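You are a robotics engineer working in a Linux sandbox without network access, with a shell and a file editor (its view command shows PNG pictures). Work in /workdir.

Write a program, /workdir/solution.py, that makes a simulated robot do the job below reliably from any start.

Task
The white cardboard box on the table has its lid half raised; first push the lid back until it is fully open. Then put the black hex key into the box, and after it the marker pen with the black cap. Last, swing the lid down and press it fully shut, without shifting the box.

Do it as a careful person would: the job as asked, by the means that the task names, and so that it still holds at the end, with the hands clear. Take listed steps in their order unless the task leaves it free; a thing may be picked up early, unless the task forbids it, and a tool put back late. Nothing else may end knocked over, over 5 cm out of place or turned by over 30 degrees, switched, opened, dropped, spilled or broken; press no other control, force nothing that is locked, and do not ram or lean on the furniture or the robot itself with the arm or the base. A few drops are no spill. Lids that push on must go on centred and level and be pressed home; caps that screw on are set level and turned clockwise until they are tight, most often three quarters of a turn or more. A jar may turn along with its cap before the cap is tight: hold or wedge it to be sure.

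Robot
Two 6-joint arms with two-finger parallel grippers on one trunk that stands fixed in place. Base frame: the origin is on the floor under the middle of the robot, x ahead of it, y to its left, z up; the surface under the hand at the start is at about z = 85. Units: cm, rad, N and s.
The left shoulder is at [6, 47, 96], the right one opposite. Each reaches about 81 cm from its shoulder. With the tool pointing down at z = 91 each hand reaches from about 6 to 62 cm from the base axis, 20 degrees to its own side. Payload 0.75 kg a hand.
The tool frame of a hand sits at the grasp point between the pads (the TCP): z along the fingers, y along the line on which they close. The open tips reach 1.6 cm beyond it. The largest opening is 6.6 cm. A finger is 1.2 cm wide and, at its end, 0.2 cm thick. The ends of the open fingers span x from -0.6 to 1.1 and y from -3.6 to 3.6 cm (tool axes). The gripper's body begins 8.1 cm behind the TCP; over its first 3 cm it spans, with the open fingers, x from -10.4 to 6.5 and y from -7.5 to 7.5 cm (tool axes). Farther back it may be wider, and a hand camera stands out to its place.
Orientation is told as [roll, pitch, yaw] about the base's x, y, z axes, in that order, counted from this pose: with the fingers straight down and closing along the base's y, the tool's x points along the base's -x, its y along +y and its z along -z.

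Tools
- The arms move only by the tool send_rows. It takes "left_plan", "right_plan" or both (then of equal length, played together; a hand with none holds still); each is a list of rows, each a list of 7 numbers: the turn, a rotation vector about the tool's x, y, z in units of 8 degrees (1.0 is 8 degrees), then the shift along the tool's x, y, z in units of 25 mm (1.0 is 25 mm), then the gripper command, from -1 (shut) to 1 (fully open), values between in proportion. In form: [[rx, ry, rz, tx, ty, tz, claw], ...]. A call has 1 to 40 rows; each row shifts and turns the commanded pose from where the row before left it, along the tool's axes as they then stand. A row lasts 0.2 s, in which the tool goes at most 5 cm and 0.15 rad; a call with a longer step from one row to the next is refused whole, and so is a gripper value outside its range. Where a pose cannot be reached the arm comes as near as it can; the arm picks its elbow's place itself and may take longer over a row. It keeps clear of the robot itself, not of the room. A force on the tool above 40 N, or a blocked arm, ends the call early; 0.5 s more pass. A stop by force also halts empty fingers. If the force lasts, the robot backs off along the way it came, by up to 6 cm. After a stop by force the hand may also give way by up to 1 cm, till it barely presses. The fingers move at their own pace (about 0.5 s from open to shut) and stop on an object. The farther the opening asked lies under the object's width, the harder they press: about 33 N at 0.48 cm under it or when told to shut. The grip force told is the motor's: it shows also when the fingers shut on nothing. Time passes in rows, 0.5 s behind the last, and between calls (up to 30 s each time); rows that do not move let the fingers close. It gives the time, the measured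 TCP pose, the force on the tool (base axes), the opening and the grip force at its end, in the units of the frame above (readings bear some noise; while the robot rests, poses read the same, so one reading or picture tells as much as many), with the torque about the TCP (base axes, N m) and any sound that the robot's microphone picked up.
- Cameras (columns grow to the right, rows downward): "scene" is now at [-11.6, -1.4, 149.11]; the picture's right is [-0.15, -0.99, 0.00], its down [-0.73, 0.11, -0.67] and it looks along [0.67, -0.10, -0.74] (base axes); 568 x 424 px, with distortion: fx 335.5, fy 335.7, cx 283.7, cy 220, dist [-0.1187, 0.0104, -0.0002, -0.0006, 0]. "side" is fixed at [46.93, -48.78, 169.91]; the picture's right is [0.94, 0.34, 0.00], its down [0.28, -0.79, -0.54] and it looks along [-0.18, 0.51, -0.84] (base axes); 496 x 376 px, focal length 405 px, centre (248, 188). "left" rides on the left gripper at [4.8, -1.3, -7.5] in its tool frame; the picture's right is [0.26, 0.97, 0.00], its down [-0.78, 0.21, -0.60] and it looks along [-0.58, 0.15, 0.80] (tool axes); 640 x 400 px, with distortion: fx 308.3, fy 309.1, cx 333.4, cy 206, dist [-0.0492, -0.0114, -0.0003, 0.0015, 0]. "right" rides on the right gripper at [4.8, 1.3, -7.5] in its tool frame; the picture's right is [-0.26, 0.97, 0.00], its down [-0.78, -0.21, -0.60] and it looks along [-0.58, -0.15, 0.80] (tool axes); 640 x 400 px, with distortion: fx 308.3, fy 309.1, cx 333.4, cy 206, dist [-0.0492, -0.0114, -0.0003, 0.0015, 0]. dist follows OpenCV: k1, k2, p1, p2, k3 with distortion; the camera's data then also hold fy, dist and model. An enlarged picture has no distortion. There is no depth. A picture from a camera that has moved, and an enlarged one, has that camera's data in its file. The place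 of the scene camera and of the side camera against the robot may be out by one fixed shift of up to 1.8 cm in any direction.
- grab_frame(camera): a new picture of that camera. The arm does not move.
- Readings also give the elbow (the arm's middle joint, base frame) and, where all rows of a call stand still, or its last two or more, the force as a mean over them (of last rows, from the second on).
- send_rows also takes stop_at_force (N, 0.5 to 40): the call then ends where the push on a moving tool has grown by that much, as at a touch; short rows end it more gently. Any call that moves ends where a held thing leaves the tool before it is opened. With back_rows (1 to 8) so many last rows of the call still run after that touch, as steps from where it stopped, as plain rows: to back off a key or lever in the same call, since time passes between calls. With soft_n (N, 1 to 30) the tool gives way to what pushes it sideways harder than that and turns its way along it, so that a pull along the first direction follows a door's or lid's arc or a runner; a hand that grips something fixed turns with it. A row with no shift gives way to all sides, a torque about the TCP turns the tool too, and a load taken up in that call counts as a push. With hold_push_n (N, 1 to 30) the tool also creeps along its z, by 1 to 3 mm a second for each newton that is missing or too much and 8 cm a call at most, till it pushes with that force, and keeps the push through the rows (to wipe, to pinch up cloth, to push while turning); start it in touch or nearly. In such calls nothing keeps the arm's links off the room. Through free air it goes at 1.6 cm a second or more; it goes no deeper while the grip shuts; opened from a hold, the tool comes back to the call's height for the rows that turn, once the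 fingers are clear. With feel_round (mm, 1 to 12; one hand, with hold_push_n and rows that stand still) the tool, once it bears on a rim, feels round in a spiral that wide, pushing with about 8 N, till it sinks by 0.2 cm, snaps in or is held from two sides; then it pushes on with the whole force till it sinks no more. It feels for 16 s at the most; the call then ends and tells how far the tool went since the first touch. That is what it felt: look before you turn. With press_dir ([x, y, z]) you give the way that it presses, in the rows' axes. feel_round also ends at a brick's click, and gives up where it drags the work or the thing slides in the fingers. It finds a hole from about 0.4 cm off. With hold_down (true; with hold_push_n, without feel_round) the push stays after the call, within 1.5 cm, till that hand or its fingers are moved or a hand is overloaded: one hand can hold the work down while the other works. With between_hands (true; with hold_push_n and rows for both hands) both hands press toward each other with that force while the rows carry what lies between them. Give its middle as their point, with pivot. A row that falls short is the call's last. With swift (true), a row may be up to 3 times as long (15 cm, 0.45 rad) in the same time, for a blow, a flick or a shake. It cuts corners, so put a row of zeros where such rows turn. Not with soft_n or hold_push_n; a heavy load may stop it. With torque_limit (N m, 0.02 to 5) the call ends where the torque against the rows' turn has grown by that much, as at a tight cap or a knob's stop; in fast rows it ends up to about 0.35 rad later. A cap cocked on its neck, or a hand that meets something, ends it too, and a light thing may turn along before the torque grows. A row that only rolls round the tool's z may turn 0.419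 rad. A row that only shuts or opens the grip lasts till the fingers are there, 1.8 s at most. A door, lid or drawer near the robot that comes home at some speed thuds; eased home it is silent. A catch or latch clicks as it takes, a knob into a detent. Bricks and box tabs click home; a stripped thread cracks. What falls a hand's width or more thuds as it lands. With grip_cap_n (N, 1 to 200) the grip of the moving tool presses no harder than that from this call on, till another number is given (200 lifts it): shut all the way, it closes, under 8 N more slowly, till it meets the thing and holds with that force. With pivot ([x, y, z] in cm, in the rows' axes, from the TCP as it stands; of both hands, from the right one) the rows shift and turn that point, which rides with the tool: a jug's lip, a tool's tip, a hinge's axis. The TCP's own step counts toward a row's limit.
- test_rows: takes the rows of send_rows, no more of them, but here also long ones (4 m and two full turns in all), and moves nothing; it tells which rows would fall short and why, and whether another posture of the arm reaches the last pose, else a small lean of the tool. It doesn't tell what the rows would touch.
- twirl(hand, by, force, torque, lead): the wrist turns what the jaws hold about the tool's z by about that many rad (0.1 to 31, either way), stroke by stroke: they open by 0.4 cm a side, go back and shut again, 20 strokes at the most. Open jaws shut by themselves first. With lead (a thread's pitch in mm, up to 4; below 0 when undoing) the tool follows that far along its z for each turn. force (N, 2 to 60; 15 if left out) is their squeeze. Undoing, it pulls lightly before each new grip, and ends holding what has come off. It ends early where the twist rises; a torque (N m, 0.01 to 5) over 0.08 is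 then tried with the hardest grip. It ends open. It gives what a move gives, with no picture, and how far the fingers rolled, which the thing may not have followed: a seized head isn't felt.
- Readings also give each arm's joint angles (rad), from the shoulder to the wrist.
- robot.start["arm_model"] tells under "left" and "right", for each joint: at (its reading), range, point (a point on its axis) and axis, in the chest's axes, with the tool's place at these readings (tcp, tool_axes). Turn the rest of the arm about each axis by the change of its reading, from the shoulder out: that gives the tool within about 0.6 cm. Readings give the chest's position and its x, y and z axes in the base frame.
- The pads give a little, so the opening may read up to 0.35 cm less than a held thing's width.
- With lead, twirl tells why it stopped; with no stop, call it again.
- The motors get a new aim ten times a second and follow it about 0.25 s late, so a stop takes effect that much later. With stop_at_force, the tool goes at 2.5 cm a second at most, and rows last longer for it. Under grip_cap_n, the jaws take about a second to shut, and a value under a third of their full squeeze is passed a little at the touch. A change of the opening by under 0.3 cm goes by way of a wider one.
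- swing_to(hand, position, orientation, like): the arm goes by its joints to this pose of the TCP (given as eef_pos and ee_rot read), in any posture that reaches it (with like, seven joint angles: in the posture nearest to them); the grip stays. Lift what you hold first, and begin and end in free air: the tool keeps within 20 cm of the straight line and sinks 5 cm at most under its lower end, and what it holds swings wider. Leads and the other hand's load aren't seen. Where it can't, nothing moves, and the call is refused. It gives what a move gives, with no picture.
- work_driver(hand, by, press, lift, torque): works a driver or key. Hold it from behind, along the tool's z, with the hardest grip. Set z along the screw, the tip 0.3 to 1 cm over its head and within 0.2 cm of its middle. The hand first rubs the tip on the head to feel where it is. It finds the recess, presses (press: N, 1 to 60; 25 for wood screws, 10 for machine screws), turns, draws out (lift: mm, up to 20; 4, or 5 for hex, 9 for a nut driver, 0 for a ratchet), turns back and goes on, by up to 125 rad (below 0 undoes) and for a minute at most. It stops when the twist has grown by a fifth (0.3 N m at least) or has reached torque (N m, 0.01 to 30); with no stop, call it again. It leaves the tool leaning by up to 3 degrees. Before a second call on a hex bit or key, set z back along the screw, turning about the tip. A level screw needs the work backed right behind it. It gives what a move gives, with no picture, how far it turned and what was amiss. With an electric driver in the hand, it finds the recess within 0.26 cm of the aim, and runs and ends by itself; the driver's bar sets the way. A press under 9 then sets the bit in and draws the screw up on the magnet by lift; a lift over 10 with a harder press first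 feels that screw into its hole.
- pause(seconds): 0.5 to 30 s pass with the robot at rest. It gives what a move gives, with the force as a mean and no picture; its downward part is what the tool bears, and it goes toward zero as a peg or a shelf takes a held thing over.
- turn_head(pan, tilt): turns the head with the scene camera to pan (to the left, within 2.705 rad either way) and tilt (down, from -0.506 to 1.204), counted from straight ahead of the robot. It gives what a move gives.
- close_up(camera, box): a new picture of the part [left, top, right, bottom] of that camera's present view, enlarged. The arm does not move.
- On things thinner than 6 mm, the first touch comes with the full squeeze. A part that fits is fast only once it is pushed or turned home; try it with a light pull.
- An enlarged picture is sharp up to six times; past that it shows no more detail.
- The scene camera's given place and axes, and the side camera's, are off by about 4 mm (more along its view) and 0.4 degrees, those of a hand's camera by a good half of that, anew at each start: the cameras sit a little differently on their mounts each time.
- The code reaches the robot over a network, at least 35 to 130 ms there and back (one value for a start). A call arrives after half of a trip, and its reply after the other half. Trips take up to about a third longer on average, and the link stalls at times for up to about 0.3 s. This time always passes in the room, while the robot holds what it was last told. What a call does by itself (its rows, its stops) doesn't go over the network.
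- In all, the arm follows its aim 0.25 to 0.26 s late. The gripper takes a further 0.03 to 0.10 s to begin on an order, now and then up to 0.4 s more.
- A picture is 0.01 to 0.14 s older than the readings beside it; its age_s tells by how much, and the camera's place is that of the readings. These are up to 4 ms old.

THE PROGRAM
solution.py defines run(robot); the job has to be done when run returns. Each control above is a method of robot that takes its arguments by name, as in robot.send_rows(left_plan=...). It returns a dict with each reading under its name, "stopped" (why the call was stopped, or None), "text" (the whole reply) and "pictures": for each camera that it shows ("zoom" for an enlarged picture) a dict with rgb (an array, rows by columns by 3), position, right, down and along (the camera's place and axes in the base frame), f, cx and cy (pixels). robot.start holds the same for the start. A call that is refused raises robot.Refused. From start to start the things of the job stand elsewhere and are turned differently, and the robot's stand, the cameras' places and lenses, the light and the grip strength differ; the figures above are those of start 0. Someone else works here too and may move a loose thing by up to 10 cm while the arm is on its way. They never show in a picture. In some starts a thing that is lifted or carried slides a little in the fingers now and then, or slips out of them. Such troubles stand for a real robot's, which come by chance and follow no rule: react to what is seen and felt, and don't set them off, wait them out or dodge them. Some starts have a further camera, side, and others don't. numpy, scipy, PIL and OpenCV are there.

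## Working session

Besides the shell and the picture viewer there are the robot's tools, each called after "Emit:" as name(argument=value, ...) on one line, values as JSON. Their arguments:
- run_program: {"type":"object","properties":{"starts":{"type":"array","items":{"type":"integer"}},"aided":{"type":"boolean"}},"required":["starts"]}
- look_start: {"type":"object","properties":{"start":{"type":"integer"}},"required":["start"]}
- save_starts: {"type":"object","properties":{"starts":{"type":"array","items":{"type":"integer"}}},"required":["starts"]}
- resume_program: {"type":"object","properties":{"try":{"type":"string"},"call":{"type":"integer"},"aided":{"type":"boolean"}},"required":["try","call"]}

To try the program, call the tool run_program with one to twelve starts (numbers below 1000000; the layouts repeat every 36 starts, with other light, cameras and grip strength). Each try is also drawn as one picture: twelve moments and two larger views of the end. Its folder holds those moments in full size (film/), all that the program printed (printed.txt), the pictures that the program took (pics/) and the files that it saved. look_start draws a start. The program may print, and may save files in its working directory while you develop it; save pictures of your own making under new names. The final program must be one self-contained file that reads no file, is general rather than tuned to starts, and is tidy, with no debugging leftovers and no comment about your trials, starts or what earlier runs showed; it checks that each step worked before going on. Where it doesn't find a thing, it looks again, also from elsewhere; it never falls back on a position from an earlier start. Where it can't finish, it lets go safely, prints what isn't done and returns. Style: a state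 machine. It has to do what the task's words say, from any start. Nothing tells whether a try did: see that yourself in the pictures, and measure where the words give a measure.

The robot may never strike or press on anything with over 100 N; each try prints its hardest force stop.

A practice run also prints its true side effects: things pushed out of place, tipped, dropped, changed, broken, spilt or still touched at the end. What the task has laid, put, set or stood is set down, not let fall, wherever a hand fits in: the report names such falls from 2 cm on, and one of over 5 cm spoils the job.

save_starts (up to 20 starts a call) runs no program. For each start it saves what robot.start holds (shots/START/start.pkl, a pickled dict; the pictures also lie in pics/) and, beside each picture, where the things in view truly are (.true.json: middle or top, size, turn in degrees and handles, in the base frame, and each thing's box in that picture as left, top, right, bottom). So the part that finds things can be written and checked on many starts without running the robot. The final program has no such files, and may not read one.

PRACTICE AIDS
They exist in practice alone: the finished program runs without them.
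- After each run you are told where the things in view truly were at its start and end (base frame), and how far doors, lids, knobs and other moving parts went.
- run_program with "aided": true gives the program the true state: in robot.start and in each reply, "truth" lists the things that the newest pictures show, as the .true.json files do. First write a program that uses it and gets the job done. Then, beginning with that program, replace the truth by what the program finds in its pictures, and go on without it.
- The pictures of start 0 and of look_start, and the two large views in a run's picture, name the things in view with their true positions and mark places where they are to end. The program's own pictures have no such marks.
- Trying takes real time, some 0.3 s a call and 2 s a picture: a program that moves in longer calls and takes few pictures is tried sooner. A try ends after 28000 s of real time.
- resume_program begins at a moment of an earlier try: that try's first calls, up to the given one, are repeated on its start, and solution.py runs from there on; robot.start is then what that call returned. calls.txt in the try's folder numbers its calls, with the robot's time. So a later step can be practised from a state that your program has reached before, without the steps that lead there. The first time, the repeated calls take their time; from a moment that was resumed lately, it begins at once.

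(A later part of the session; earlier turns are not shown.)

```bash
cd /workdir && cat src/a_head.py src/b_view.py src/c_box.py
```

```text
"""Opens the box, puts the hex key and then the marker pen into it, and presses the lid shut.

A state machine (Job, at the end) alternates between looking at the table and one short action, so every step is
checked by the look that follows it. Everything is placed in the scene camera's frame; each arm learns how far its
readings are off that frame by looking at the box with its own camera. Units are cm, rad and N.
"""
import copy
import functools
import itertools
from collections import Counter, namedtuple
from enum import Enum

import cv2
import numpy as np
from scipy import ndimage
from scipy.spatial.transform import Rotation

TABLE = 85.0
AHEAD, LEFT, UP = np.eye(3)
IMPOSSIBLE = 10.0
RANDOM = np.random.default_rng(0)


class Trouble(Exception):
    """A step did not go as planned."""


# ---------------------------------------------------------------- geometry

def length(vectors):
    return np.linalg.norm(vectors, axis=-1)


def unit(vectors):
    return vectors / np.maximum(length(vectors), 1e-12)[..., None]


def dot(first, second):
    return (first * second).sum(axis=-1)


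def stack(*parts):
    return np.stack(np.broadcast_arrays(*parts), axis=-1)


def wrap(angle):
    return (angle + np.pi) % (2 * np.pi) - np.pi


def heading(angle):
    return stack(np.cos(angle), np.sin(angle), 0.0)


def rot(vectors):
    vectors = np.asarray(vectors, float)
    return Rotation.from_rotvec(vectors.reshape(-1, 3)).as_matrix().reshape(vectors.shape + (3,))


def about(axis, angles):
    return rot(np.multiply.outer(angles, axis))


def apply(axes, vectors):
    return (axes @ np.asarray(vectors)[..., None])[..., 0]


class Frame:
    """A place with its axes, or a whole array of them."""

    def __init__(self, position, axes):
        self.position, self.axes = np.asarray(position, float), axes

    def __getitem__(self, index):
        return Frame(self.position[index], self.axes[index])

    def __matmul__(self, other):
        return Frame(self.position + apply(self.axes, other.position), self.axes @ other.axes)

    def inverse(self):
        back = self.axes.swapaxes(-1, -2)
        return Frame(-apply(back, self.position), back)

    def shifted(self, shift):
        return Frame(self.position + shift, self.axes)

    def to_world(self, points):
        return points @ self.axes.swapaxes(-1, -2) + self.position[..., None, :]

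    def to_local(self, points):
        return (points - self.position[..., None, :]) @ self.axes


def strain(value, least, ample, weight=1.0):
    """A cost that fades as a margin grows from the least to an ample one, and soars short of the least."""
    share = (value - least) / (ample - least)
    return weight * np.exp(-3 * np.maximum(share, 0)) + 40 * np.maximum(-share, 0)


def optimise(cost, bounds, count, seed=(), rounds=14):
    """The cheapest numbers within bounds, and their cost.

    Many numbers are drawn at random, some of them beginning with the seed. The best ones each start a line that is
    refined by ever finer changes, while the worse lines die out.
    """
    def rate(pool):
        flat = pool.reshape(-1, len(low))
        return np.concatenate([cost(part) for part in np.array_split(flat, 1 + len(flat) // 250)]).reshape(pool.shape[:-1])

    low, high = np.array(bounds, float).T
    pool = RANDOM.uniform(low, high, (count, len(low)))
    pool[:1 if len(seed) == len(low) else count // 8, :len(seed)] = seed
    pool = np.clip(pool, low, high)
    costs = rate(pool)
    for step in range(rounds):
        lines = np.argsort(costs)[:max(2, int(count / 80 * 0.05 ** (step / rounds)))]
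        pool, costs = pool[lines], costs[lines]
        shape = (len(lines), count // 6 // len(lines), len(low))
        change = RANDOM.normal(size=shape) * (RANDOM.random(shape) < 0.6) * RANDOM.uniform(0.2, 1.5, (*shape[:2], 1))
        brood = np.clip(pool[:, None] + change * (high - low) * 0.14 * 0.07 ** (step / rounds), low, high)
        ratings = rate(brood)
        best = np.take_along_axis(brood, np.argsort(ratings)[:, :1 + shape[1] // 6, None], axis=1).mean(axis=1) - pool
        blends = np.clip(pool[:, None] + np.array([0, 1, 2, 3.5])[:, None] * best[:, None], low, high)
        brood, ratings = np.hstack([brood, blends]), np.hstack([ratings, rate(blends)])
        pool, costs = brood[np.arange(len(lines)), ratings.argmin(axis=1)], ratings.min(axis=1)
    return pool[costs.argmin()], costs.min()
# ---------------------------------------------------------------- pictures

class View:
    """An undistorted picture with its pinhole camera."""

    def __init__(self, picture):
        self.rgb = np.ascontiguousarray(picture["rgb"], np.uint8)
        self.f, self.cx, self.cy = picture["f"], picture["cx"] - 0.5, picture["cy"] - 0.5
        self.position = np.array(picture["position"], float)
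        axes = np.array([picture["right"], picture["down"], picture["along"]], float)
        left, _, right = np.linalg.svd(axes)
        self.axes = left @ right
        self.valid = np.ones(self.rgb.shape[:2], bool)
        self.source = np.indices(self.valid.shape)[::-1]
        if picture.get("dist") is not None:
            self._undistort(picture.get("fy", self.f), np.array(picture["dist"], float))
        self.height, self.width = self.valid.shape

    def _undistort(self, fy, dist):
        height, width = self.valid.shape
        lens = np.array([[self.f, 0, self.cx], [0, fy, self.cy], [0, 0, 1]])
        pad = 24
        self.cx, self.cy = self.cx + pad, self.cy + pad
        pinhole = np.array([[self.f, 0, self.cx], [0, self.f, self.cy], [0, 0, 1]])
        u, v = cv2.initUndistortRectifyMap(lens, dist, None, pinhole, (width + 2 * pad, height + 2 * pad), cv2.CV_32FC1)
        self.rgb = cv2.remap(self.rgb, u, v, cv2.INTER_LINEAR, borderMode=cv2.BORDER_REPLICATE)
        self.valid, self.source = (u >= 0) & (u <= width - 1) & (v >= 0) & (v <= height - 1), np.array([u, v])

    def carried(self, frame):
        """The same picture, its camera's place and axes taken as lying in this frame."""
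        other = copy.copy(self)
        other.position, other.axes = frame.position + frame.axes @ self.position, self.axes @ frame.axes.T
        return other

    def moved(self, change, pivot):
        """The same picture, its camera turned about a pivot (three numbers) and then shifted (three more)."""
        axes = rot(change[:3])
        return self.carried(Frame(pivot - axes @ pivot + change[3:], axes))

    def project(self, points):
        local = (np.asarray(points, float) - self.position) @ self.axes.T
        depth = np.maximum(local[..., 2:], 1e-3)
        return local[..., :2] / depth * self.f + (self.cx, self.cy)

    def rays(self, pixels):
        flat = (np.asarray(pixels, float) - (self.cx, self.cy)) / self.f
        return flat @ self.axes[:2] + self.axes[2]

    def cover(self, centres, radii):
        """The pixels that these balls cover."""
        mask = np.zeros((self.height, self.width), np.uint8)
        depths = (centres - self.position) @ self.axes[2]
        for pixel, radius, depth in zip(self.project(centres), radii, depths):
            if depth > radius:
                cv2.circle(mask, tuple(np.rint(pixel).astype(int)), int(self.f * radius / depth + 1), 1, -1)
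        return mask > 0

    def window(self, points, margin):
        """Left, top, right and bottom of the part of the camera's own picture that holds these points."""
        pixels = self.project(points)
        (left, top), (right, bottom) = np.maximum([pixels.min(axis=0) - margin, pixels.max(axis=0) + margin], 0).astype(int)
        u, v = self.source[:, top:bottom, left:right][:, self.valid[top:bottom, left:right]]
        return [int(u.min()), int(v.min()), int(u.max()), int(v.max())] if len(u) > 400 else None

    def inside(self, pixels, border=0):
        u, v = pixels[..., 0], pixels[..., 1]
        return (u >= border) & (u <= self.width - 1 - border) & (v >= border) & (v <= self.height - 1 - border)

    def lookup(self, image, pixels, outside=0):
        """Nearest-pixel values of an image of this view."""
        u = np.clip(np.rint(pixels[..., 0]), 0, self.width - 1).astype(int)
        v = np.clip(np.rint(pixels[..., 1]), 0, self.height - 1).astype(int)
        return np.where(self.inside(pixels), image[v, u], outside)

    def tones(self, blur):
        """Log brightness, warmth (yellow against blue) and redness (red against green)."""
        smooth = np.log(cv2.GaussianBlur(self.rgb.astype(np.float32), (0, 0), blur) + 4)
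        red, green, blue = cv2.split(smooth)
        return 0.3 * red + 0.5 * green + 0.2 * blue, 0.4 * red + 0.6 * green - blue, red - green


def sample(image, pixels):
    """Bilinear values of an image at a two-dimensional array of pixels."""
    pixels = np.clip(pixels, -1e4, 1e4).astype(np.float32)
    return cv2.remap(image, pixels[..., 0], pixels[..., 1], cv2.INTER_LINEAR, borderMode=cv2.BORDER_REPLICATE)


def grow(mask, radius):
    kernel = cv2.getStructuringElement(cv2.MORPH_ELLIPSE, (2 * radius + 1,) * 2)
    return cv2.dilate(mask.astype(np.uint8), kernel) > 0


def shrink(mask, radius):
    return ~grow(~mask, radius)
# ---------------------------------------------------------------- the box

class Box:
    """The box in its own frame: origin under its middle, x along it, y toward the hinge."""

    HALF_LENGTH, HALF_WIDTH, HEIGHT, FLOOR, CARD = 9.65, 5.52, 8.64, 0.33, 0.1
    LID, LID_HALF, FLAP, FLAP_INSET, FLAP_SETBACK = 10.96, 9.76, 1.5, 0.47, 0.12
    HINGE = np.array([0.0, 5.54, 8.7])
    HALF_RAISED, UPRIGHT, TOPPLED, OPEN = np.radians([75, 85, 135, 150])

    def __init__(self, x, y, yaw, lid):
        self.origin = np.array([x, y, TABLE])
        self.yaw, self.lid = yaw, lid
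        self.axes = about(UP, yaw)

    def with_lid(self, lid):
        return Box(*self.origin[:2], self.yaw, lid)

    def to_world(self, points):
        return np.asarray(points) @ self.axes.T + self.origin

    def to_local(self, points):
        return (np.asarray(points) - self.origin) @ self.axes

    def apart(self, other):
        """The most that a corner lies off the other box's."""
        return length(self.origin - other.origin) + 11 * abs(wrap(self.yaw - other.yaw))

    @staticmethod
    def lid_axes(lid):
        """Directions from the hinge to the free edge, and out of the lid's inner face."""
        c, s = np.cos(lid), np.sin(lid)
        return stack(0.0, -c, s), stack(0.0, -s, -c)

    def panels(self):
        """Corner and two sides of each panel: four walls, floor, lid and flap."""
        a, b, h = self.HALF_LENGTH, self.HALF_WIDTH, self.HEIGHT
        out, inner = self.lid_axes(self.lid)
        along, across, up = 2 * a * AHEAD, 2 * b * LEFT, h * UP
        corner = np.array([-a, -b, 0])
        flap = self.HINGE + (self.LID - self.FLAP_SETBACK) * out + (self.FLAP_INSET - a, 0, 0)
        return np.array([
            (corner, along, up), (corner + across, along, up), (corner, across, up), (corner + along, across, up),
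            (corner, along, across), (self.HINGE - self.LID_HALF * AHEAD, 2 * self.LID_HALF * AHEAD, self.LID * out),
            (flap, along * (1 - self.FLAP_INSET / a), self.FLAP * inner)])

    def twin_lid(self, eye):
        """The other angle at which the lid's free edge would show at the same place."""
        _, y, z = self.to_local(eye) - self.HINGE - self.LID * self.lid_axes(self.lid)[0]
        return wrap(2 * np.arctan2(z, -y) - self.lid) + np.pi

    def edges(self, eye):
        """Start and run of each edge; of the walls, those of the faces that are turned to the eye."""
        half, lines = np.array([self.HALF_LENGTH, self.HALF_WIDTH, 0]), []
        signs = np.array([(-1, -1, 0), (1, -1, 0), (1, 1, 0), (-1, 1, 0)])
        for sign, following in zip(signs, np.roll(signs, -1, axis=0)):
            normal, along = (sign + following) / 2, (following - sign) / 2
            inner, inner_corner = eye @ normal < half @ np.abs(normal), (eye * sign < half)[:2].all()
            start, run = sign * half - inner * self.CARD * normal, 2 * half * along
            lines += [(start + inner * self.FLOOR * UP, run), (start + self.HEIGHT * UP, run),
                      (sign * (half - inner_corner * self.CARD), self.HEIGHT * UP)]
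        for corner, first, second in self.panels()[5:]:
            lines += [(corner + second, first), (corner, second), (corner + first, second)]
        return np.array(lines)

    def outline(self, spacing, view=None):
        """Points on the edges in the box frame, and the edges' directions there; with a view, those that it shows."""
        eye = 99 * UP if view is None else self.to_local(view.position)
        points, directions = [], []
        for start, run in self.edges(eye):
            count = max(1, int(round(length(run) / spacing)))
            points.append(start + np.outer((np.arange(count) + 0.5) / count, run))
            directions.append(np.tile(unit(run), (count, 1)))
        points, directions = np.vstack(points), np.vstack(directions)
        seen = slice(None) if view is None else ~self.hides(points, eye)
        return points[seen], directions[seen]

    def hides(self, points, eye):
        """Which points a panel hides from the eye (both in the box frame)."""
        rays = eye - points
        distance, hidden = length(rays), False
        for corner, first, second in self.panels():
            normal = unit(np.cross(first, second))
            gap, rate = (corner - points) @ normal, rays @ normal
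            share = gap / np.where(np.abs(rate) < 1e-9, 1e-9, rate)
            hit = points + share[..., None] * rays - corner
            u, v = hit @ first / (first @ first), hit @ second / (second @ second)
            within = (u > 0) & (u < 1) & (v > 0) & (v < 1)
            hidden = hidden | (within & (share * distance > 0.25) & (np.abs(gap) > 0.1) & (share < 1))
        return hidden

    def silhouette(self, view):
        mask = np.zeros((view.height, view.width), np.uint8)
        for corner, first, second in self.panels():
            quad = self.to_world([corner, corner + first, corner + first + second, corner + second])
            cv2.fillConvexPoly(mask, np.rint(np.clip(view.project(quad), -9e3, 9e3)).astype(np.int32), 1)
        return mask > 0

    def from_lid(self, points, lid):
        """Box-frame points as: along the hinge, out from it, and off the lid's inner face."""
        y, z = points[..., 1] - self.HINGE[1], points[..., 2] - self.HINGE[2]
        c, s = np.cos(lid), np.sin(lid)
        return points[..., 0], z * s - y * c, -y * s - z * c

    def lid_gaps(self, points, lid):
        """How far box-frame points are from the lid and its flap."""
        along, out, off = self.from_lid(points, lid)
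        sheet = (out - np.clip(out, 0, self.LID)) ** 2 + off ** 2
        flap = (out - self.LID + self.FLAP_SETBACK) ** 2 + (off - np.clip(off, 0, self.FLAP)) ** 2
        return np.sqrt(np.maximum(np.abs(along) - self.HALF_LENGTH, 0) ** 2 + np.minimum(sheet, flap))

    def under_open_lid(self, points):
        x, y, _ = self.to_local(points).T
        return (np.abs(x) < self.LID_HALF + 1) & (y > self.HALF_WIDTH) & (y < self.HALF_WIDTH + self.LID)

    def outside(self, points):
        """How far box-frame points lie outside the walls, seen from above; negative is inside."""
        x, y = np.abs(points[..., 0]) - self.HALF_LENGTH, np.abs(points[..., 1]) - self.HALF_WIDTH
        return np.sqrt(np.maximum(x, 0) ** 2 + np.maximum(y, 0) ** 2) + np.minimum(np.maximum(x, y), 0)

    def wall_gaps(self, points):
        return np.sqrt(self.outside(points) ** 2 + np.maximum(points[..., 2] - self.HEIGHT, 0) ** 2)
```

```bash
cd /workdir && cat src/e_things.py src/f_bench.py; cat lg.sh mv.sh; cat devtail.py
```

```text
# ---------------------------------------------------------------- the key and the pen

def strokes_of(lines, count):
    """Evenly spaced points on lines given as (x, y) to (x, y), in the plane z = 0."""
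    ends = np.array(lines, float)
    return np.pad(np.linspace(ends[:, :2], ends[:, 2:], count, axis=1), ((0, 0), (0, 0), (0, 1)))


class Kind:
    """The shape and looks of a long thing, as lines in its own frame: x along it, z up as it lies."""

    def __init__(self, name, radius, core, black, blank, handles, most_roll, sides):
        self.name, self.radius, self.most_roll, self.sides = name, radius, most_roll, sides
        self.handles = strokes_of(handles, 2)
        self.core = strokes_of(core, 6).reshape(-1, 3)
        self.black, self.blank = strokes_of(black, 6), strokes_of(blank, 6)


KEY = Kind("hex key", 0.25,
           core=[(-4.5, 0, -0.5, 0), (0.5, 0, 4.5, 0), (4.5, 0.6, 4.5, 3.1)],
           black=[(-4.5, 0, -2, 0), (-1.5, 0, 1, 0), (1.5, 0, 4, 0), (4.5, 0.8, 4.5, 3.1)],
           blank=[(-4.5, -0.7, 0, -0.7), (0.5, -0.7, 4.5, -0.7), (-4.5, 0.7, -1, 0.7), (-0.5, 0.7, 3.2, 0.7),
                  (-5.2, 0, -6.2, 0), (5.2, 0, 5.2, 3.2), (3.8, 1.1, 3.8, 3.2), (4.5, 3.9, 4.5, 4.9)],
           handles=[(-3.0, 0, 2.3, 0), (4.5, 1.9, 4.5, 2.3)], most_roll=0.22, sides=(1, -1))
PEN = Kind("marker pen", 0.9,
           core=[(-5.85, 0, -0.5, 0), (0.5, 0, 5.85, 0)],
           black=[(2.3, 0.6, 6.4, 0.6), (2.3, -0.6, 6.4, -0.6), (2.3, 0, 6.4, 0), (-6.35, -0.45, -6.35, 0.45)],
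           blank=[(-5.5, 0.3, 1.5, 0.3), (-5.5, -0.3, 1.5, -0.3), (1.4, -0.5, 1.4, 0.5), (2.3, 1.7, 6.5, 1.7),
                  (2.3, -1.7, 6.5, -1.7), (8.9, -1, 8.9, 1), (-8.9, -1, -8.9, 1), (-7.5, 1.7, -5, 1.7),
                  (-7.5, -1.7, -5, -1.7)],
           handles=[(-3.0, 0, 0.9, 0)], most_roll=0.45, sides=(1,))


class Thing:
    """A key or pen where it lies; side tells which way up, likeness how well a picture bore it out."""

    def __init__(self, kind, x, y, yaw, side, likeness=1.0):
        self.kind, self.yaw, self.side, self.likeness = kind, yaw, side, likeness
        self.frame = Frame((x, y, TABLE + kind.radius), about(UP, yaw))
        self.core = kind.core * (1, side, 1)
        self.points = self.frame.to_world(self.core)

    def cover(self, view, margin):
        return view.cover(self.points, np.full(len(self.points), self.kind.radius + margin))

    def surroundings(self):
        """Points on the thing and just round it, all of which a look at it should take in."""
        return self.frame.to_world(self.kind.blank[:, [0, -1]].reshape(-1, 3) * (1.1, 1.3 * self.side, 1))


class Shades:
    """A picture laid flat over a patch of the table, to seek a kind of thing: how black and blank each place is."""

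    PER_CM = 8

    def __init__(self, kind, view, hidden, bench, middle, half):
        self.kind, self.low, box = kind, middle[:2] - half, bench.box
        steps = np.arange(0, 2 * half, 1 / self.PER_CM)
        places = stack(self.low[0] + steps[:, None], self.low[1] + steps, TABLE + kind.radius)
        pixels, self.on_table = view.project(places), places[..., 0] > bench.front - 0.5
        if kind is KEY and PEN in bench.things:
            hidden = hidden | bench.things[PEN].cover(view, 0.3)
        behind = box.hides(box.to_local(places[2::4, 2::4]), box.to_local(view.position))
        behind = cv2.resize(behind.astype(np.uint8), pixels.shape[:2], interpolation=cv2.INTER_NEAREST)
        self.known = view.lookup(view.valid & ~hidden, pixels, False) & ~grow(behind, 2)
        rgb = cv2.GaussianBlur(sample(view.rgb, pixels).astype(np.float32), (0, 0), 0.8)
        rgb /= 1 + np.percentile(rgb[self.known][::7] if self.known.any() else rgb[0], 75, axis=0).astype(np.float32)
        most, least = rgb.max(axis=2), rgb.min(axis=2)
        ground = cv2.morphologyEx(cv2.blur(most, (5, 5)), cv2.MORPH_CLOSE, np.ones((3 * self.PER_CM + 1,) * 2))
        ground = np.clip(ground, 0.4, 1.0)
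        self.black = np.clip((0.9 - most / ground) / 0.55, 0, 1)
        self.blank = np.clip((least / ground - 0.35) / 0.5, 0, 1)

    def _read(self, image, points):
        """For each stroke of points: its mean where it can be seen, and how much of it can."""
        cells = np.rint((points - self.low) * self.PER_CM).astype(int).clip(0, len(image) - 1)
        seen = self.known[cells[..., 0], cells[..., 1]]
        total = (image[cells[..., 0], cells[..., 1]] * seen).sum(axis=-1)
        return np.where(seen.sum(axis=-1) > 1, total / np.maximum(seen.sum(axis=-1), 1), 0.8), seen.mean(axis=-1)

    def match(self, side, guesses, whole=True):
        """How well guesses of (x, y, yaw, scale) fit, from 0 to 1; if whole, most of the thing has to be in sight."""
        x, y, yaw, scale = guesses.T[..., None, None]
        c, s = scale * np.cos(yaw), scale * np.sin(yaw)
        (black, seen), (blank, seen_around) = (
            self._read(image, stack(x + c * p[..., 0] - s * side * p[..., 1], y + s * p[..., 0] + c * side * p[..., 1]))
            for image, p in ((self.black, self.kind.black), (self.blank, self.kind.blank)))
        black = (black.mean(axis=1) + black.min(axis=1)) / 2
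        blank = (blank.mean(axis=1) + np.sort(blank, axis=1)[:, 1]) / 2
        unseen = np.maximum(0.8 - seen.mean(axis=1), 0) + np.maximum(0.5 - seen.min(axis=1), 0)
        unseen += np.maximum(0.6 - seen_around.mean(axis=1), 0)
        return (black + blank) / 4 + np.minimum(black, blank) / 2 - 1.5 * unseen * whole

    def guesses(self, side):
        """Poses that put the thing's first black stroke on a black place with bare surroundings."""
        bare = cv2.blur(np.where(self.known, self.blank, 0.7).astype(np.float32), (5 * self.PER_CM,) * 2)
        likely = self.known & self.on_table & (self.black > 0.4) & (bare > 0.45)
        places = self.low + 2 * np.argwhere(likely[::2, ::2]) / self.PER_CM
        places = places[::1 + len(places) // 2500]
        yaws = np.radians(np.arange(0, 360, 4))
        middles = places[:, None] - apply(about(UP, yaws), self.kind.black[0].mean(axis=0) * (1, side, 1))[:, :2]
        return stack(middles[..., 0], middles[..., 1], yaws, 1.0).reshape(-1, 4)

    def refined(self, side, guess, room, whole=True):
        """The thing that fits best within some room round a guess."""
        (x, y, yaw, _), cost = optimise(lambda pool: -self.match(side, pool, whole), np.c_[guess - room, guess + room],
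                                        1200, guess)
        return Thing(self.kind, x, y, yaw, side, -cost)


def find_again(thing, view, hidden, bench):
    """The thing as a picture from close by shows it, if what can be seen of it agrees with it lying about there."""
    shades = Shades(thing.kind, view, hidden, bench, thing.frame.position, 12)
    guess = np.array([*thing.frame.position[:2], thing.yaw, 1])
    found = shades.refined(thing.side, guess, np.array([1.5, 1.5, 0.1, 0.1]), whole=False)
    return found if found.likeness > 0.75 else None


def find_thing(kind, view, hidden, bench, middle, half, least):
    """The thing, if the picture shows it lying within this far of a place on the table or in the box."""
    shades, found = Shades(kind, view, hidden, bench, middle, half), []
    for side in kind.sides:
        guesses = shades.guesses(side)
        if len(guesses):
            fits = [shades.match(side, part) for part in np.array_split(guesses, 1 + len(guesses) // 9000)]
            found.append(shades.refined(side, guesses[np.concatenate(fits).argmax()], np.array([0.7, 0.7, 0.1, 0.1])))
    best = max(found, key=lambda thing: thing.likeness, default=None)
    if best is None or best.likeness < least:
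        return None
    # The markings lie on the side that faces the camera, so they seem shifted along the thing.
    sight = best.frame.to_local(view.position[None])[0]
    x, y, _ = best.frame.position + best.frame.axes[:, 0] * 0.8 * kind.radius * sight[0] / length(sight[1:])
    return Thing(kind, x, y, best.yaw, best.side, best.likeness)
# ---------------------------------------------------------------- the rest of the table

def bare_table(view, box, loose):
    """The pixels that show table, empty but for the loose things: the smooth, even stretch that the box stands on."""
    light, warm, redness = view.tones(1.3)
    slope = np.hypot(*(cv2.Sobel(light, cv2.CV_32F, *order, scale=0.125) for order in ((1, 0), (0, 1))))
    card = box.silhouette(view)
    smooth = (slope < 0.025) & view.valid & ~card
    around = smooth & grow(card, 40) & ~grow(card, 8)
    around &= light >= np.percentile(light[around], 40)
    usual = [np.median(tone[around]) for tone in (light, warm, redness)]
    plain = smooth & (light > usual[0] - 0.6) & (np.abs(warm - usual[1]) < 0.13) & (np.abs(redness - usual[2]) < 0.09)
    plain = (shrink(grow(plain, 1), 1) & (slope < 0.04) | loose) & ~card
    labels, _ = ndimage.label(shrink(plain, 6))
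    touching = np.bincount(labels[around | loose], minlength=labels.max() + 1)
    touching[0] = 0
    return grow((touching > 0.05 * touching.max())[labels], 9) & plain


class Bench:
    """The table as one look shows it: the box, the things, the bare places and the room that clutter may fill."""

    CORNER, CELLS = np.array([0.0, -85.0, TABLE]), (100, 170, 30)
    TALLEST = 13

    def __init__(self, box, view, things):
        self.view, self.box, self.things = view, box, things
        cells = self.CORNER + np.moveaxis(np.indices(self.CELLS), 0, -1)
        self.places = cells[:, :, 0]
        pixels = view.project(cells[:, :, :self.TALLEST + 1])
        card, loose = box.silhouette(view), np.zeros_like(view.valid)
        for thing in things.values():
            loose |= thing.cover(view, 1.5)
        bare = bare_table(view, box, loose)
        self.bare = view.lookup(bare, pixels[:, :, 0], False)
        self.behind_box = view.lookup(card, pixels[:, :, 0], False)
        # Clutter stands on the table, so it can only fill columns that look cluttered all the way down.
        clutter = grow(shrink(~bare & ~grow(card, 7), 2), 2)
        self.filled = np.zeros(self.CELLS, bool)
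        self.filled[:, :, :self.TALLEST + 1] = np.logical_and.accumulate(view.lookup(clutter, pixels, True), axis=2)
        self.front = int(np.median(self.bare.argmax(axis=0)[self.bare.any(axis=0)]))
        self.filled[:self.front + 2] = False
        self._fields = {}

    def _cells(self, points):
        return tuple(np.moveaxis(np.rint(points - self.CORNER).astype(int).clip(0, np.array(self.CELLS) - 1), -1, 0))

    def _field(self, without):
        """Distances from clutter in space, and from the edge of the bare table, with one thing left out."""
        if without not in self._fields:
            filled = self.filled.copy()
            for kind, thing in self.things.items():
                if kind is not without and not self.in_box(thing):
                    filled[self._cells(thing.points)] = True
                    filled[self._cells(thing.points + kind.radius * UP)] = True
            self._fields[without] = (ndimage.distance_transform_edt(~filled) - 0.5,
                                     ndimage.distance_transform_edt(self.bare & ~filled.any(axis=2)) - 0.5)
        return self._fields[without]

    def in_box(self, thing):
        return self.box.outside(self.box.to_local(thing.points)).max() < 0.5

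    def clutter_gaps(self, points, without=None):
        above = np.maximum(points[..., 2] - TABLE - self.CELLS[2], 0)
        return self._field(without)[0][self._cells(points)] + above

    def bare_around(self, points, without):
        """How far the table is bare round these points."""
        return self._field(without)[1][self._cells(points)[:2]]

    def note(self, kind, thing):
        """Records where a thing lies now, or with None that it does not lie on the table."""
        self.things = {other: known for other, known in {**self.things, kind: thing}.items() if known is not None}
        self._fields = {}

    def gaps(self, centres, radii, lid, without=None):
        """The gaps from these balls to the lid, and to the walls and the clutter."""
        local = self.box.to_local(centres).astype(np.float32)
        rest = np.minimum(self.box.wall_gaps(local), self.clutter_gaps(centres, without))
        return self.box.lid_gaps(local, np.float32(lid)) - radii, rest - radii

    def room(self, centres, radii, lid=None, without=None):
        """The least gap from these balls to anything that stands on the table."""
        return np.minimum(*self.gaps(centres, radii, self.box.lid if lid is None else lid, without)).min(axis=-1)


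def height_of(frames, balls):
    """How far the lowest of these balls is above the table."""
    return (frames.axes[..., 2, :] @ balls[:, :3].T - balls[:, 3]).min(axis=-1) + frames.position[..., 2] - TABLE
#!/bin/bash
# short log of a run
f=$(ls -d runs/$1 | head -1); grep -v -E "plan_route|plan_look|settle|  grip |press_down|plan_carry" $f/log.txt | cut -c1-${2:-200}
#!/bin/bash
awk -v a=$2 -v b=$3 '($1+0>=a && $1+0<=b) || (/^   / && p) {p=1; print; next} {p=0}' runs/$1/moves.txt | sed -e 's/send_rows //; s/stop=None//; s/{} //; s/, /,/g' | cut -c1-${4:-210}
import time as _time, pickle as _pickle, traceback as _tb, builtins as _bi
np.set_printoptions(precision=2, suppress=True, linewidth=200)
_LOG = []
_S = {'n': 0, 'truth': {}, 'pics': 0, 't': 0, 'cpu': _time.process_time()}
def LOG(*a):
    with open('log.txt', 'a') as f:
        f.write(f"[{_S['n']:3d} {_S['t']:5.0f}s] " + ' '.join(str(x) for x in a) + '\n')
def print(*a):
    LOG('PRINT', *a); _bi.print(*a)
class _Robot:
    def __init__(self, robot):
        self._r, self.start, self.Refused = robot, robot.start, robot.Refused
        self._note(robot.start)
    def _note(self, r):
        for t in r.get('truth') or []:
            if t['name'] in ('toy box', 'box lid', 'hex key', 'marker pen'): _S['truth'][t['name']] = t
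        _S['t'] = r.get('time_s', _S['t'])
    def __getattr__(self, name):
        def call(**k):
            r = getattr(self._r, name)(**k); _S['n'] += 1; self._note(r)
            with open('moves.txt', 'a') as f:
                h = 'left' if 'left_plan' in k or k.get('camera') == 'left' else 'right'
                T = _S['truth']
                f.write(f"{_S['n']} {_S['t']:.1f} {name} {h} rows={len(k.get(h + '_plan', []))} { {a: b for a, b in k.items() if 'plan' not in a and a != 'press_dir'} } p={r.get(h + '_eef_pos')} r={r.get(h + '_ee_rot')} F={r.get(h + '_contact_force')} o={r.get(h + '_opening')} g={r.get(h + '_gripper_force')} stop={r.get('stopped')} lid={T.get('box lid', {}).get('now')} box={T.get('toy box', {}).get('centre')} key={T.get('hex key', {}).get('centre')} pen={T.get('marker pen', {}).get('centre')}\n")
                extra = [l for l in r['text'].split('\n') if any(w in l.lower() for w in ('sound', 'click', 'thud', 'heard', 'short', 'slid', 'left the'))]
                if extra: f.write('      ' + ' | '.join(extra)[:400] + '\n'); LOG('TEXT', ' | '.join(extra)[:200])
            return r
        return call
def _tbox(box):
    T = _S['truth']
    s = f"box {box.origin[:2]} yaw {np.degrees(box.yaw):.1f} lid {np.degrees(box.lid):.1f}"
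    if 'toy box' in T:
        s += f" | err {box.origin[:2] - T['toy box']['centre'][:2]} {np.degrees(wrap(box.yaw - np.radians(T['toy box']['yaw']))):.1f} true lid {T.get('box lid', {}).get('now')}"
    return s
def _tthing(th):
    if th is None: return 'None'
    s = f"{th.kind.name} {th.frame.position[:2]} yaw {np.degrees(th.yaw):.0f} side {th.side} sc {th.likeness:.2f}"
    t = _S['truth'].get(th.kind.name)
    if t:
        yaw = np.radians(t['yaw']); c = np.array(t['centre']) - about(UP, yaw) @ (0, 1.55 * (th.kind is KEY) * th.side, 0)
        s += f" | err {th.frame.position[:2] - c[:2]} {np.degrees(wrap(th.yaw - yaw)):.0f} z {t['centre'][2]}"
    return s
def _wrap(owner, name, after=None, before=None):
    old = owner[name] if isinstance(owner, dict) else getattr(owner, name)
    def new(*a, **k):
        t0 = _time.process_time()
        if before: LOG(name, before(*a, **k))
        r = old(*a, **k)
        if after: LOG('  ' + name, after(r, *a, **k), f'({_time.process_time() - t0:.1f}s)')
        return r
    if isinstance(owner, dict): owner[name] = new
    else: setattr(owner, name, new)
def _dump(job, tag):
    b = job.bench
    if b is None: return
    arms = [{k: v for k, v in a.__dict__.items() if k in ('name', 'offsets', 'doubt', 'looks', 'claw', 'load', 'opening')} | {'reading': (a.reading.position, a.reading.axes)} for a in job.arms]
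    v = b.view
    _pickle.dump({'view': {k: x for k, x in v.__dict__.items() if k != 'source'}, 'box': (*b.box.origin[:2], b.box.yaw, b.box.lid), 'arms': arms,
                  'things': {k.name: (*t.frame.position[:2], t.yaw, t.side) for k, t in b.things.items()}, 'truth': _S['truth']}, open(f"bench_{_S['n']:03d}.pkl", 'wb'))
for _n in ('start', 'survey', 'search', 'open_lid', 'raise_lid', 'fetch', 'set_down', 'close_lid', 'recover', 'finish'):
    _wrap(Job, _n, before=lambda job: '=' * 10 + f" cpu {_time.process_time() - _S['cpu']:.0f}")
_wrap(Job, 'next_action', before=lambda job: (_dump(job, ''), ' ; '.join(_tthing(t) for t in job.bench.things.values()))[1])
_wrap(Lookout, 'measure_box', after=lambda r, s, rough, *a: f"{_tbox(r) if r else 'None rough ' + _tbox(rough)} q {s.fit.quality:.2f} cam {s.fit.change[4:]}")
_wrap(Lookout, 'find', after=lambda r, *a: _tthing(r))
_wrap(Job, 'look_for', after=lambda r, *a, **k: _tthing(r))
_wrap(Arm, 'learn', after=lambda r, a, c, cov: f"{a.name} saw {np.degrees(c[:3])} {c[3:]} sd {np.degrees(np.sqrt(np.diag(cov))[:3])} {np.sqrt(np.diag(cov))[3:]} total {np.degrees(a.error[:3])} {a.error[3:]}")
_wrap(Job, 'calibrate', after=lambda r, j, *a: f"q {j.fit.quality:.2f} seen {j.fit.seen:.2f}")
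def _legs(legs): return ''.join(a.name[0] + ('' if l == Box.OPEN else "'") for a, l in legs)
_wrap(Job, 'plan', after=lambda r, j, lid, *a: f"{j.kind.name} lid {np.degrees(lid):.0f} " + ('None' if r is None else f"{_legs(r.legs)} cost {r.cost:.2f} grip {r.grip} spot {r.spot.frame.position[:2]}"))
_g = globals()
_wrap(_g, 'plan_stroke', after=lambda r, *a: 'None' if r is None else f"{r.arm.name} to {np.degrees(r.end):.0f} cost {r.cost:.2f} open {r.opening} n {r.numbers}")
_wrap(_g, 'plan_route', after=lambda r, b, a, g, e: f"{a.name} cost {r[2]:.2f} gaps {np.array(r[1])} to {g}")
_wrap(_g, 'plan_look', after=lambda r, b, a, *x: f"{a.name} cost {r[1]:.2f}")
_wrap(_g, 'plan_carry', after=lambda r, *x, **k: f"{_legs(r.legs)} cost {r.cost:.2f} grip {r.grip}")
_wrap(_g, 'find_again', after=lambda r, t, *x: _tthing(r))
_wrap(Job, 'line_up', after=lambda r, j, a, t, c: f'{(r - c.pick)[0, :4]}')
_wrap(Arm, 'retrace', before=lambda a, k: f'{a.name} {len(a.trail)} -> {k}')
_wrap(Arm, 'height', after=lambda r, a: f'{a.name} {r:.2f}')
_wrap(Arm, 'settle', after=lambda r, a, *x: f"off {r:.2f}")
_wrap(Arm, 'press_down', before=lambda a, *x: f"{a.pose}", after=lambda r, a, *x: f"{a.pose} tipz {(a.frame.to_world(TIP[None]))[0, 2] - TABLE:.2f} F {a.reply[a.name + '_contact_force']}")
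_wrap(Arm, 'grip', after=lambda r, a, o: f"{o} -> {a.opening}")
def run(robot):
    try:
        Job(_Robot(robot)).run()
    except Exception:
        LOG(_tb.format_exc()); raise
```

```bash
cd /workdir && ./lg.sh 016_start7 170 | head -150
```

```text
[  0     0s] start ========== cpu 0
[  7    11s] survey ========== cpu 0
[  9    11s]   measure_box box [43.6  12.15] yaw 187.8 lid 75.1 | err [ 0.6  -1.55] -0.2 true lid 74.9 q 0.86 cam [ 0.   -0.   -0.   -0.   -0.   -0.38] (0.6s)
[ 10    11s]   find marker pen [ 36.88 -34.72] yaw 82 side 1 sc 1.00 | err [ 0.18 -1.22] -1 z 85.9 (0.6s)
[ 11    11s]   find hex key [45.89 -5.72] yaw 81 side 1 sc 1.00 | err [ 0.36 -1.4 ] -1 z 85.2 (1.1s)
[ 11    11s] next_action marker pen [ 36.88 -34.72] yaw 82 side 1 sc 1.00 | err [ 0.18 -1.22] -1 z 85.9 ; hex key [45.89 -5.72] yaw 81 side 1 sc 1.00 | err [ 0.36 -1.4 ] 
[ 11    11s]   plan hex key lid 150 rl cost 3.85 grip [ 0.45 -0.35 -0.01  1.63] spot [ 39.17 -15.19] (18.0s)
[ 11    11s]   plan hex key lid 75 r'l cost 3.66 grip [ 0.19 -0.18 -0.01  1.52] spot [ 38.81 -13.26] (18.6s)
[ 11    11s] fetch ========== cpu 41
[ 21    57s]   learn right saw [ 1.91  0.86 -3.3 ] [ 0.39 -1.16  0.08] sd [0.27 0.17 0.1 ] [0.05 0.07 0.07] total [ 1.74  0.82 -3.16] [ 0.38 -1.11  0.  ] (0.0s)
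[ 21    57s]   calibrate q 0.80 seen 0.97 (3.6s)
[ 29    71s]   look_for hex key [45.85 -5.56] yaw 82 side 1 sc 0.97 | err [ 0.32 -1.25] -0 z 85.2 (0.1s)
[ 36    82s]   find_again None (0.0s)
[ 36    82s] PRINT FETCH: the hex key is no longer under the hand
[ 36    82s] recover ========== cpu 48
[ 36    82s] survey ========== cpu 48
[ 49    98s]   measure_box box [43.59 12.13] yaw 187.7 lid 75.0 | err [ 0.59 -1.57] -0.3 true lid 74.9 q 0.85 cam [-0. -0. -0.  0. -0. -0.] (0.5s)
[ 50    98s]   find marker pen [ 36.93 -34.7 ] yaw 82 side 1 sc 0.99 | err [ 0.23 -1.2 ] -1 z 85.9 (0.6s)
[ 51    98s]   find hex key [53.12 -8.63] yaw 94 side 1 sc 1.00 | err [ 0.37 -1.57] -1 z 85.2 (1.1s)
[ 51    98s] next_action marker pen [ 36.93 -34.7 ] yaw 82 side 1 sc 0.99 | err [ 0.23 -1.2 ] -1 z 85.9 ; hex key [53.12 -8.63] yaw 94 side 1 sc 1.00 | err [ 0.37 -1.57] 
[ 51    98s]   plan hex key lid 150 rl cost 5.47 grip [ 0.06 -0.26 -0.07  0.67] spot [ 41.51 -16.56] (16.8s)
[ 51    98s]   plan hex key lid 75 r'l cost 4.03 grip [ 0.67 -0.45 -0.09  0.61] spot [ 38.88 -14.64] (17.6s)
[ 51    98s] fetch ========== cpu 87
[ 60   144s]   look_for hex key [53.17 -8.55] yaw 96 side 1 sc 1.00 | err [ 0.42 -1.49] 1 z 85.2 (0.2s)
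[ 68   157s]   find_again hex key [53.32 -8.68] yaw 96 side 1 sc 0.90 | err [ 0.58 -1.61] 1 z 85.2 (0.0s)
[ 68   157s]   line_up [ 0.14  0.01  0.   -0.  ] (0.0s)
[ 73   164s]   height right 0.03 (0.0s)
[ 79   174s] set_down ========== cpu 91
[ 95   198s]   height right 0.30 (0.0s)
[ 99   204s] survey ========== cpu 94
[111   218s]   measure_box box [43.59 12.15] yaw 187.7 lid 75.0 | err [ 0.59 -1.55] -0.3 true lid 74.9 q 0.86 cam [ 0. -0. -0.  0. -0. -0.] (0.6s)
[112   218s]   find marker pen [ 36.91 -34.72] yaw 82 side 1 sc 1.00 | err [ 0.21 -1.22] -1 z 85.9 (0.6s)
[113   218s]   find hex key [ 38.6  -15.14] yaw 305 side 1 sc 1.00 | err [ 0.46 -1.12] -1 z 85.2 (1.3s)
[113   218s] next_action marker pen [ 36.91 -34.72] yaw 82 side 1 sc 1.00 | err [ 0.21 -1.22] -1 z 85.9 ; hex key [ 38.6  -15.14] yaw 305 side 1 sc 1.00 | err [ 0.46 -1.1
[113   218s]   plan hex key lid 150 l cost 2.56 grip [ 0.55 -0.65  0.03  0.43] spot [45.28 12.16] (19.6s)
[113   218s]   plan marker pen lid 150 rl cost 6.54 grip [0.47 0.41 0.35 0.6 ] spot [ 43.32 -12.19] (11.7s)
[113   218s]   plan marker pen lid 75 r'l cost 5.01 grip [0.25 0.46 0.01 0.81] spot [ 40.13 -10.05] (12.9s)
[113   218s] fetch ========== cpu 143
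[121   263s]   look_for marker pen [ 37.19 -34.91] yaw 83 side 1 sc 0.97 | err [ 0.49 -1.41] 0 z 85.9 (0.1s)
[128   273s]   find_again marker pen [ 37.04 -35.04] yaw 82 side 1 sc 0.99 | err [ 0.34 -1.54] -1 z 85.9 (0.0s)
[128   273s]   line_up [-0.16  0.02  0.   -0.02] (0.1s)
[133   281s]   height right 0.12 (0.0s)
[139   290s] set_down ========== cpu 147
[161   321s]   height right 0.98 (0.0s)
[161   321s] PRINT SET_DOWN: the right hand does not get down with the marker pen
[161   321s] recover ========== cpu 149
[161   321s] retrace right 12 -> 8
[180   349s]   height right 1.10 (0.0s)
[184   354s] survey ========== cpu 150
[195   366s]   measure_box box [43.6  12.13] yaw 187.7 lid 75.0 | err [ 0.6  -1.57] -0.3 true lid 74.9 q 0.85 cam [-0. -0. -0.  0. -0. -0.] (0.6s)
[196   366s]   find marker pen [ 37.15 -34.62] yaw 81 side 1 sc 1.00 | err [ 0.25 -1.22] -1 z 85.9 (0.7s)
[197   366s]   find hex key [ 38.24 -16.06] yaw 306 side 1 sc 1.00 | err [ 0.38 -1.12] -1 z 85.2 (1.3s)
[197   366s] next_action marker pen [ 37.15 -34.62] yaw 81 side 1 sc 1.00 | err [ 0.25 -1.22] -1 z 85.9 ; hex key [ 38.24 -16.06] yaw 306 side 1 sc 1.00 | err [ 0.38 -1.1
[197   366s]   plan marker pen lid 150 rl cost 4.59 grip [ 0.86 -0.07 -0.04  1.64] spot [ 41.88 -12.21] (10.1s)
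[197   366s]   plan marker pen lid 75 r'l cost 5.18 grip [ 0.53  0.2  -0.23  0.44] spot [ 44.62 -11.99] (13.7s)
[197   366s] open_lid ========== cpu 178
[197   366s]   plan_stroke left to 135 cost 0.31 open 0.0 n [ 0.1   0.39 -0.38  3.43  8.11 -0.01  0.04  0.04 -0.81] (1.6s)
[204   404s]   learn left saw [0.81 3.45 0.24] [ 0.74 -1.39 -0.2 ] sd [0.25 0.17 0.14] [0.05 0.09 0.07] total [0.7  3.35 0.27] [ 0.71 -1.35  0.  ] (0.0s)
[209   411s]   learn left saw [ 0.81 -0.05 -0.05] [ 0.   -0.54 -0.04] sd [0.28 0.19 0.15] [0.07 0.11 0.09] total [ 0.62  3.45 -0.07] [ 0.71 -1.64  0.  ] (0.0s)
[209   411s]   calibrate q 0.67 seen 0.88 (6.6s)
[233   445s] survey ========== cpu 188
[242   455s]   measure_box box [43.59 12.17] yaw 187.9 lid 150.8 | err [ 0.59 -1.53] -0.1 true lid 150.0 q 0.80 cam [ 0. -0. -0.  0. -0.  0.] (0.6s)
[243   455s]   find marker pen [ 37.15 -34.64] yaw 81 side 1 sc 1.00 | err [ 0.25 -1.24] -1 z 85.9 (0.6s)
[244   455s]   find hex key [ 38.25 -16.04] yaw 306 side 1 sc 1.00 | err [ 0.39 -1.11] -1 z 85.2 (1.2s)
[244   455s] next_action marker pen [ 37.15 -34.64] yaw 81 side 1 sc 1.00 | err [ 0.25 -1.24] -1 z 85.9 ; hex key [ 38.25 -16.04] yaw 306 side 1 sc 1.00 | err [ 0.39 -1.1
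[244   455s]   plan hex key lid 150 l cost 1.86 grip [ 0.54 -0.61 -0.02  0.67] spot [44.83 11.69] (4.0s)
[244   455s] fetch ========== cpu 197
[253   476s]   learn left saw [-0.35  0.06  0.32] [ 0.06 -0.01 -0.74] sd [0.31 0.2  0.15] [0.08 0.14 0.06] total [1.46 3.15 0.48] [ 0.76 -1.64  0.  ] (0.0s)
[253   476s]   calibrate q 0.67 seen 0.95 (3.4s)
[260   487s]   look_for hex key [ 38.02 -17.43] yaw 306 side 1 sc 0.99 | err [ 0.16 -2.5 ] -1 z 85.2 (0.1s)
[268   499s]   find_again hex key [ 37.81 -17.58] yaw 306 side 1 sc 0.90 | err [-0.06 -2.65] -1 z 85.2 (0.0s)
[268   499s]   line_up [-0.22 -0.17  0.    0.01] (0.1s)
[277   510s]   height left 0.55 (0.0s)
[283   519s] set_down ========== cpu 203
[285   522s] TEXT heard: thud
[286   524s] TEXT stopped in row 3 (left hand): the held thing left the tool; the commanded pose is now the measured one
[286   524s] PRINT SET_DOWN: the left arm stopped: stopped in row 3 (left hand): the held thing left the tool; the commanded pose is now the measured one
[286   524s] recover ========== cpu 204
[287   525s] retrace left 9 -> 9
[291   530s] survey ========== cpu 204
[303   546s]   measure_box box [43.6  12.17] yaw 187.9 lid 150.9 | err [ 0.6  -1.53] -0.1 true lid 150.0 q 0.80 cam [-0. -0. -0. -0. -0.  0.] (0.6s)
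[304   546s]   find marker pen [ 37.15 -34.61] yaw 81 side 1 sc 1.00 | err [ 0.25 -1.21] -1 z 85.9 (0.6s)
[306   546s]   find None (4.7s)
[306   546s] next_action marker pen [ 37.15 -34.61] yaw 81 side 1 sc 1.00 | err [ 0.25 -1.21] -1 z 85.9
[306   546s] search ========== cpu 212
[313   564s]   look_for None (0.3s)
[321   576s]   look_for None (0.2s)
[337   600s]   look_for None (0.1s)
[343   608s]   look_for None (0.2s)
[349   617s]   look_for None (0.2s)
[362   635s]   look_for None (0.1s)
[362   635s] PRINT The hex key was not found.
[362   635s] raise_lid ========== cpu 220
[362   635s]   plan_stroke right to 85 cost 0.53 open 0.0 n [-1.48 -0.32  0.89  3.94  8.69  0.08  0.29  0.05 -0.8 ] (1.5s)
[378   659s]   learn right saw [0.55 0.52 0.15] [-0.13 -0.62  0.27] sd [0.32 0.22 0.14] [0.09 0.13 0.08] total [ 1.81  1.51 -2.71] [ 0.26 -1.42  0.  ] (0.0s)
[378   659s]   calibrate q 0.71 seen 0.97 (3.8s)
[408   701s] survey ========== cpu 228
[417   712s]   measure_box box [43.59 12.15] yaw 187.6 lid 84.4 | err [ 0.59 -1.55] -0.4 true lid 84.3 q 0.81 cam [ 0.  0. -0. -0. -0. -0.] (0.6s)
[418   712s]   find marker pen [ 37.15 -34.58] yaw 81 side 1 sc 1.00 | err [ 0.25 -1.18] -1 z 85.9 (0.6s)
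[421   712s]   find None (4.9s)
[421   712s] next_action marker pen [ 37.15 -34.58] yaw 81 side 1 sc 1.00 | err [ 0.25 -1.18] -1 z 85.9
[421   712s] search ========== cpu 236
[428   730s]   look_for None (0.3s)
[436   742s]   look_for None (0.1s)
[442   751s]   look_for None (0.2s)
[451   765s]   look_for None (0.4s)
[464   785s]   look_for None (0.2s)
[470   793s]   look_for None (0.1s)
[483   812s]   look_for None (0.2s)
[483   812s] PRINT The hex key was not found.
[483   812s] survey ========== cpu 244
[492   823s]   measure_box box [43.6  12.16] yaw 187.6 lid 84.4 | err [ 0.6  -1.54] -0.4 true lid 84.3 q 0.81 cam [-0.  0. -0. -0. -0. -0.] (0.5s)
[493   823s]   find marker pen [ 37.15 -34.62] yaw 81 side 1 sc 1.00 | err [ 0.25 -1.22] -1 z 85.9 (0.5s)
[496   823s]   find None (4.8s)
[496   823s] next_action marker pen [ 37.15 -34.62] yaw 81 side 1 sc 1.00 | err [ 0.25 -1.22] -1 z 85.9
[496   823s] search ========== cpu 252
[503   841s]   look_for None (0.3s)
[509   850s]   look_for None (0.2s)
[519   866s]   look_for None (0.4s)
[532   885s]   look_for None (0.2s)
[538   893s]   look_for None (0.2s)
[551   912s]   look_for None (0.3s)
[551   912s] PRINT The hex key was not found.
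[551   912s] survey ========== cpu 261
[559   922s]   measure_box box [43.59 12.15] yaw 187.5 lid 84.4 | err [ 0.59 -1.55] -0.5 true lid 84.3 q 0.80 cam [ 0.  0.  0. -0. -0. -0.] (0.6s)
[560   922s]   find marker pen [ 37.16 -34.66] yaw 81 side 1 sc 1.00 | err [ 0.26 -1.26] -1 z 85.9 (0.6s)
[563   922s]   find None (4.5s)
[563   922s] next_action marker pen [ 37.16 -34.66] yaw 81 side 1 sc 1.00 | err [ 0.26 -1.26] -1 z 85.9
[563   922s] search ========== cpu 268
[570   939s]   look_for None (0.3s)
[580   954s]   look_for None (0.2s)
[589   968s]   look_for None (0.3s)
[602   988s]   look_for None (0.2s)
[608   995s]   look_for None (0.2s)
[621  1015s]   look_for None (0.3s)
[621  1015s] PRINT The hex key was not found.
[621  1015s] survey ========== cpu 277
[630  1026s]   measure_box box [43.59 12.16] yaw 187.6 lid 84.5 | err [ 0.59 -1.54] -0.4 true lid 84.3 q 0.80 cam [-0. -0.  0. -0. -0. -0.] (0.5s)
[631  1026s]   find marker pen [ 37.13 -34.57] yaw 81 side 1 sc 1.00 | err [ 0.23 -1.17] -1 z 85.9 (0.6s)
[634  1026s]   find None (5.3s)
[634  1026s] next_action marker pen [ 37.13 -34.57] yaw 81 side 1 sc 1.00 | err [ 0.23 -1.17] -1 z 85.9
[634  1026s] search ========== cpu 285
[641  1045s]   look_for None (0.3s)
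[647  1053s]   look_for None (0.3s)
[655  1066s]   look_for None (0.4s)
[667  1085s]   look_for None (0.2s)
[673  1093s]   look_for None (0.2s)
[685  1111s]   look_for None (0.4s)
[685  1111s] PRINT The hex key was not found.
[685  1111s] survey ========== cpu 294
```

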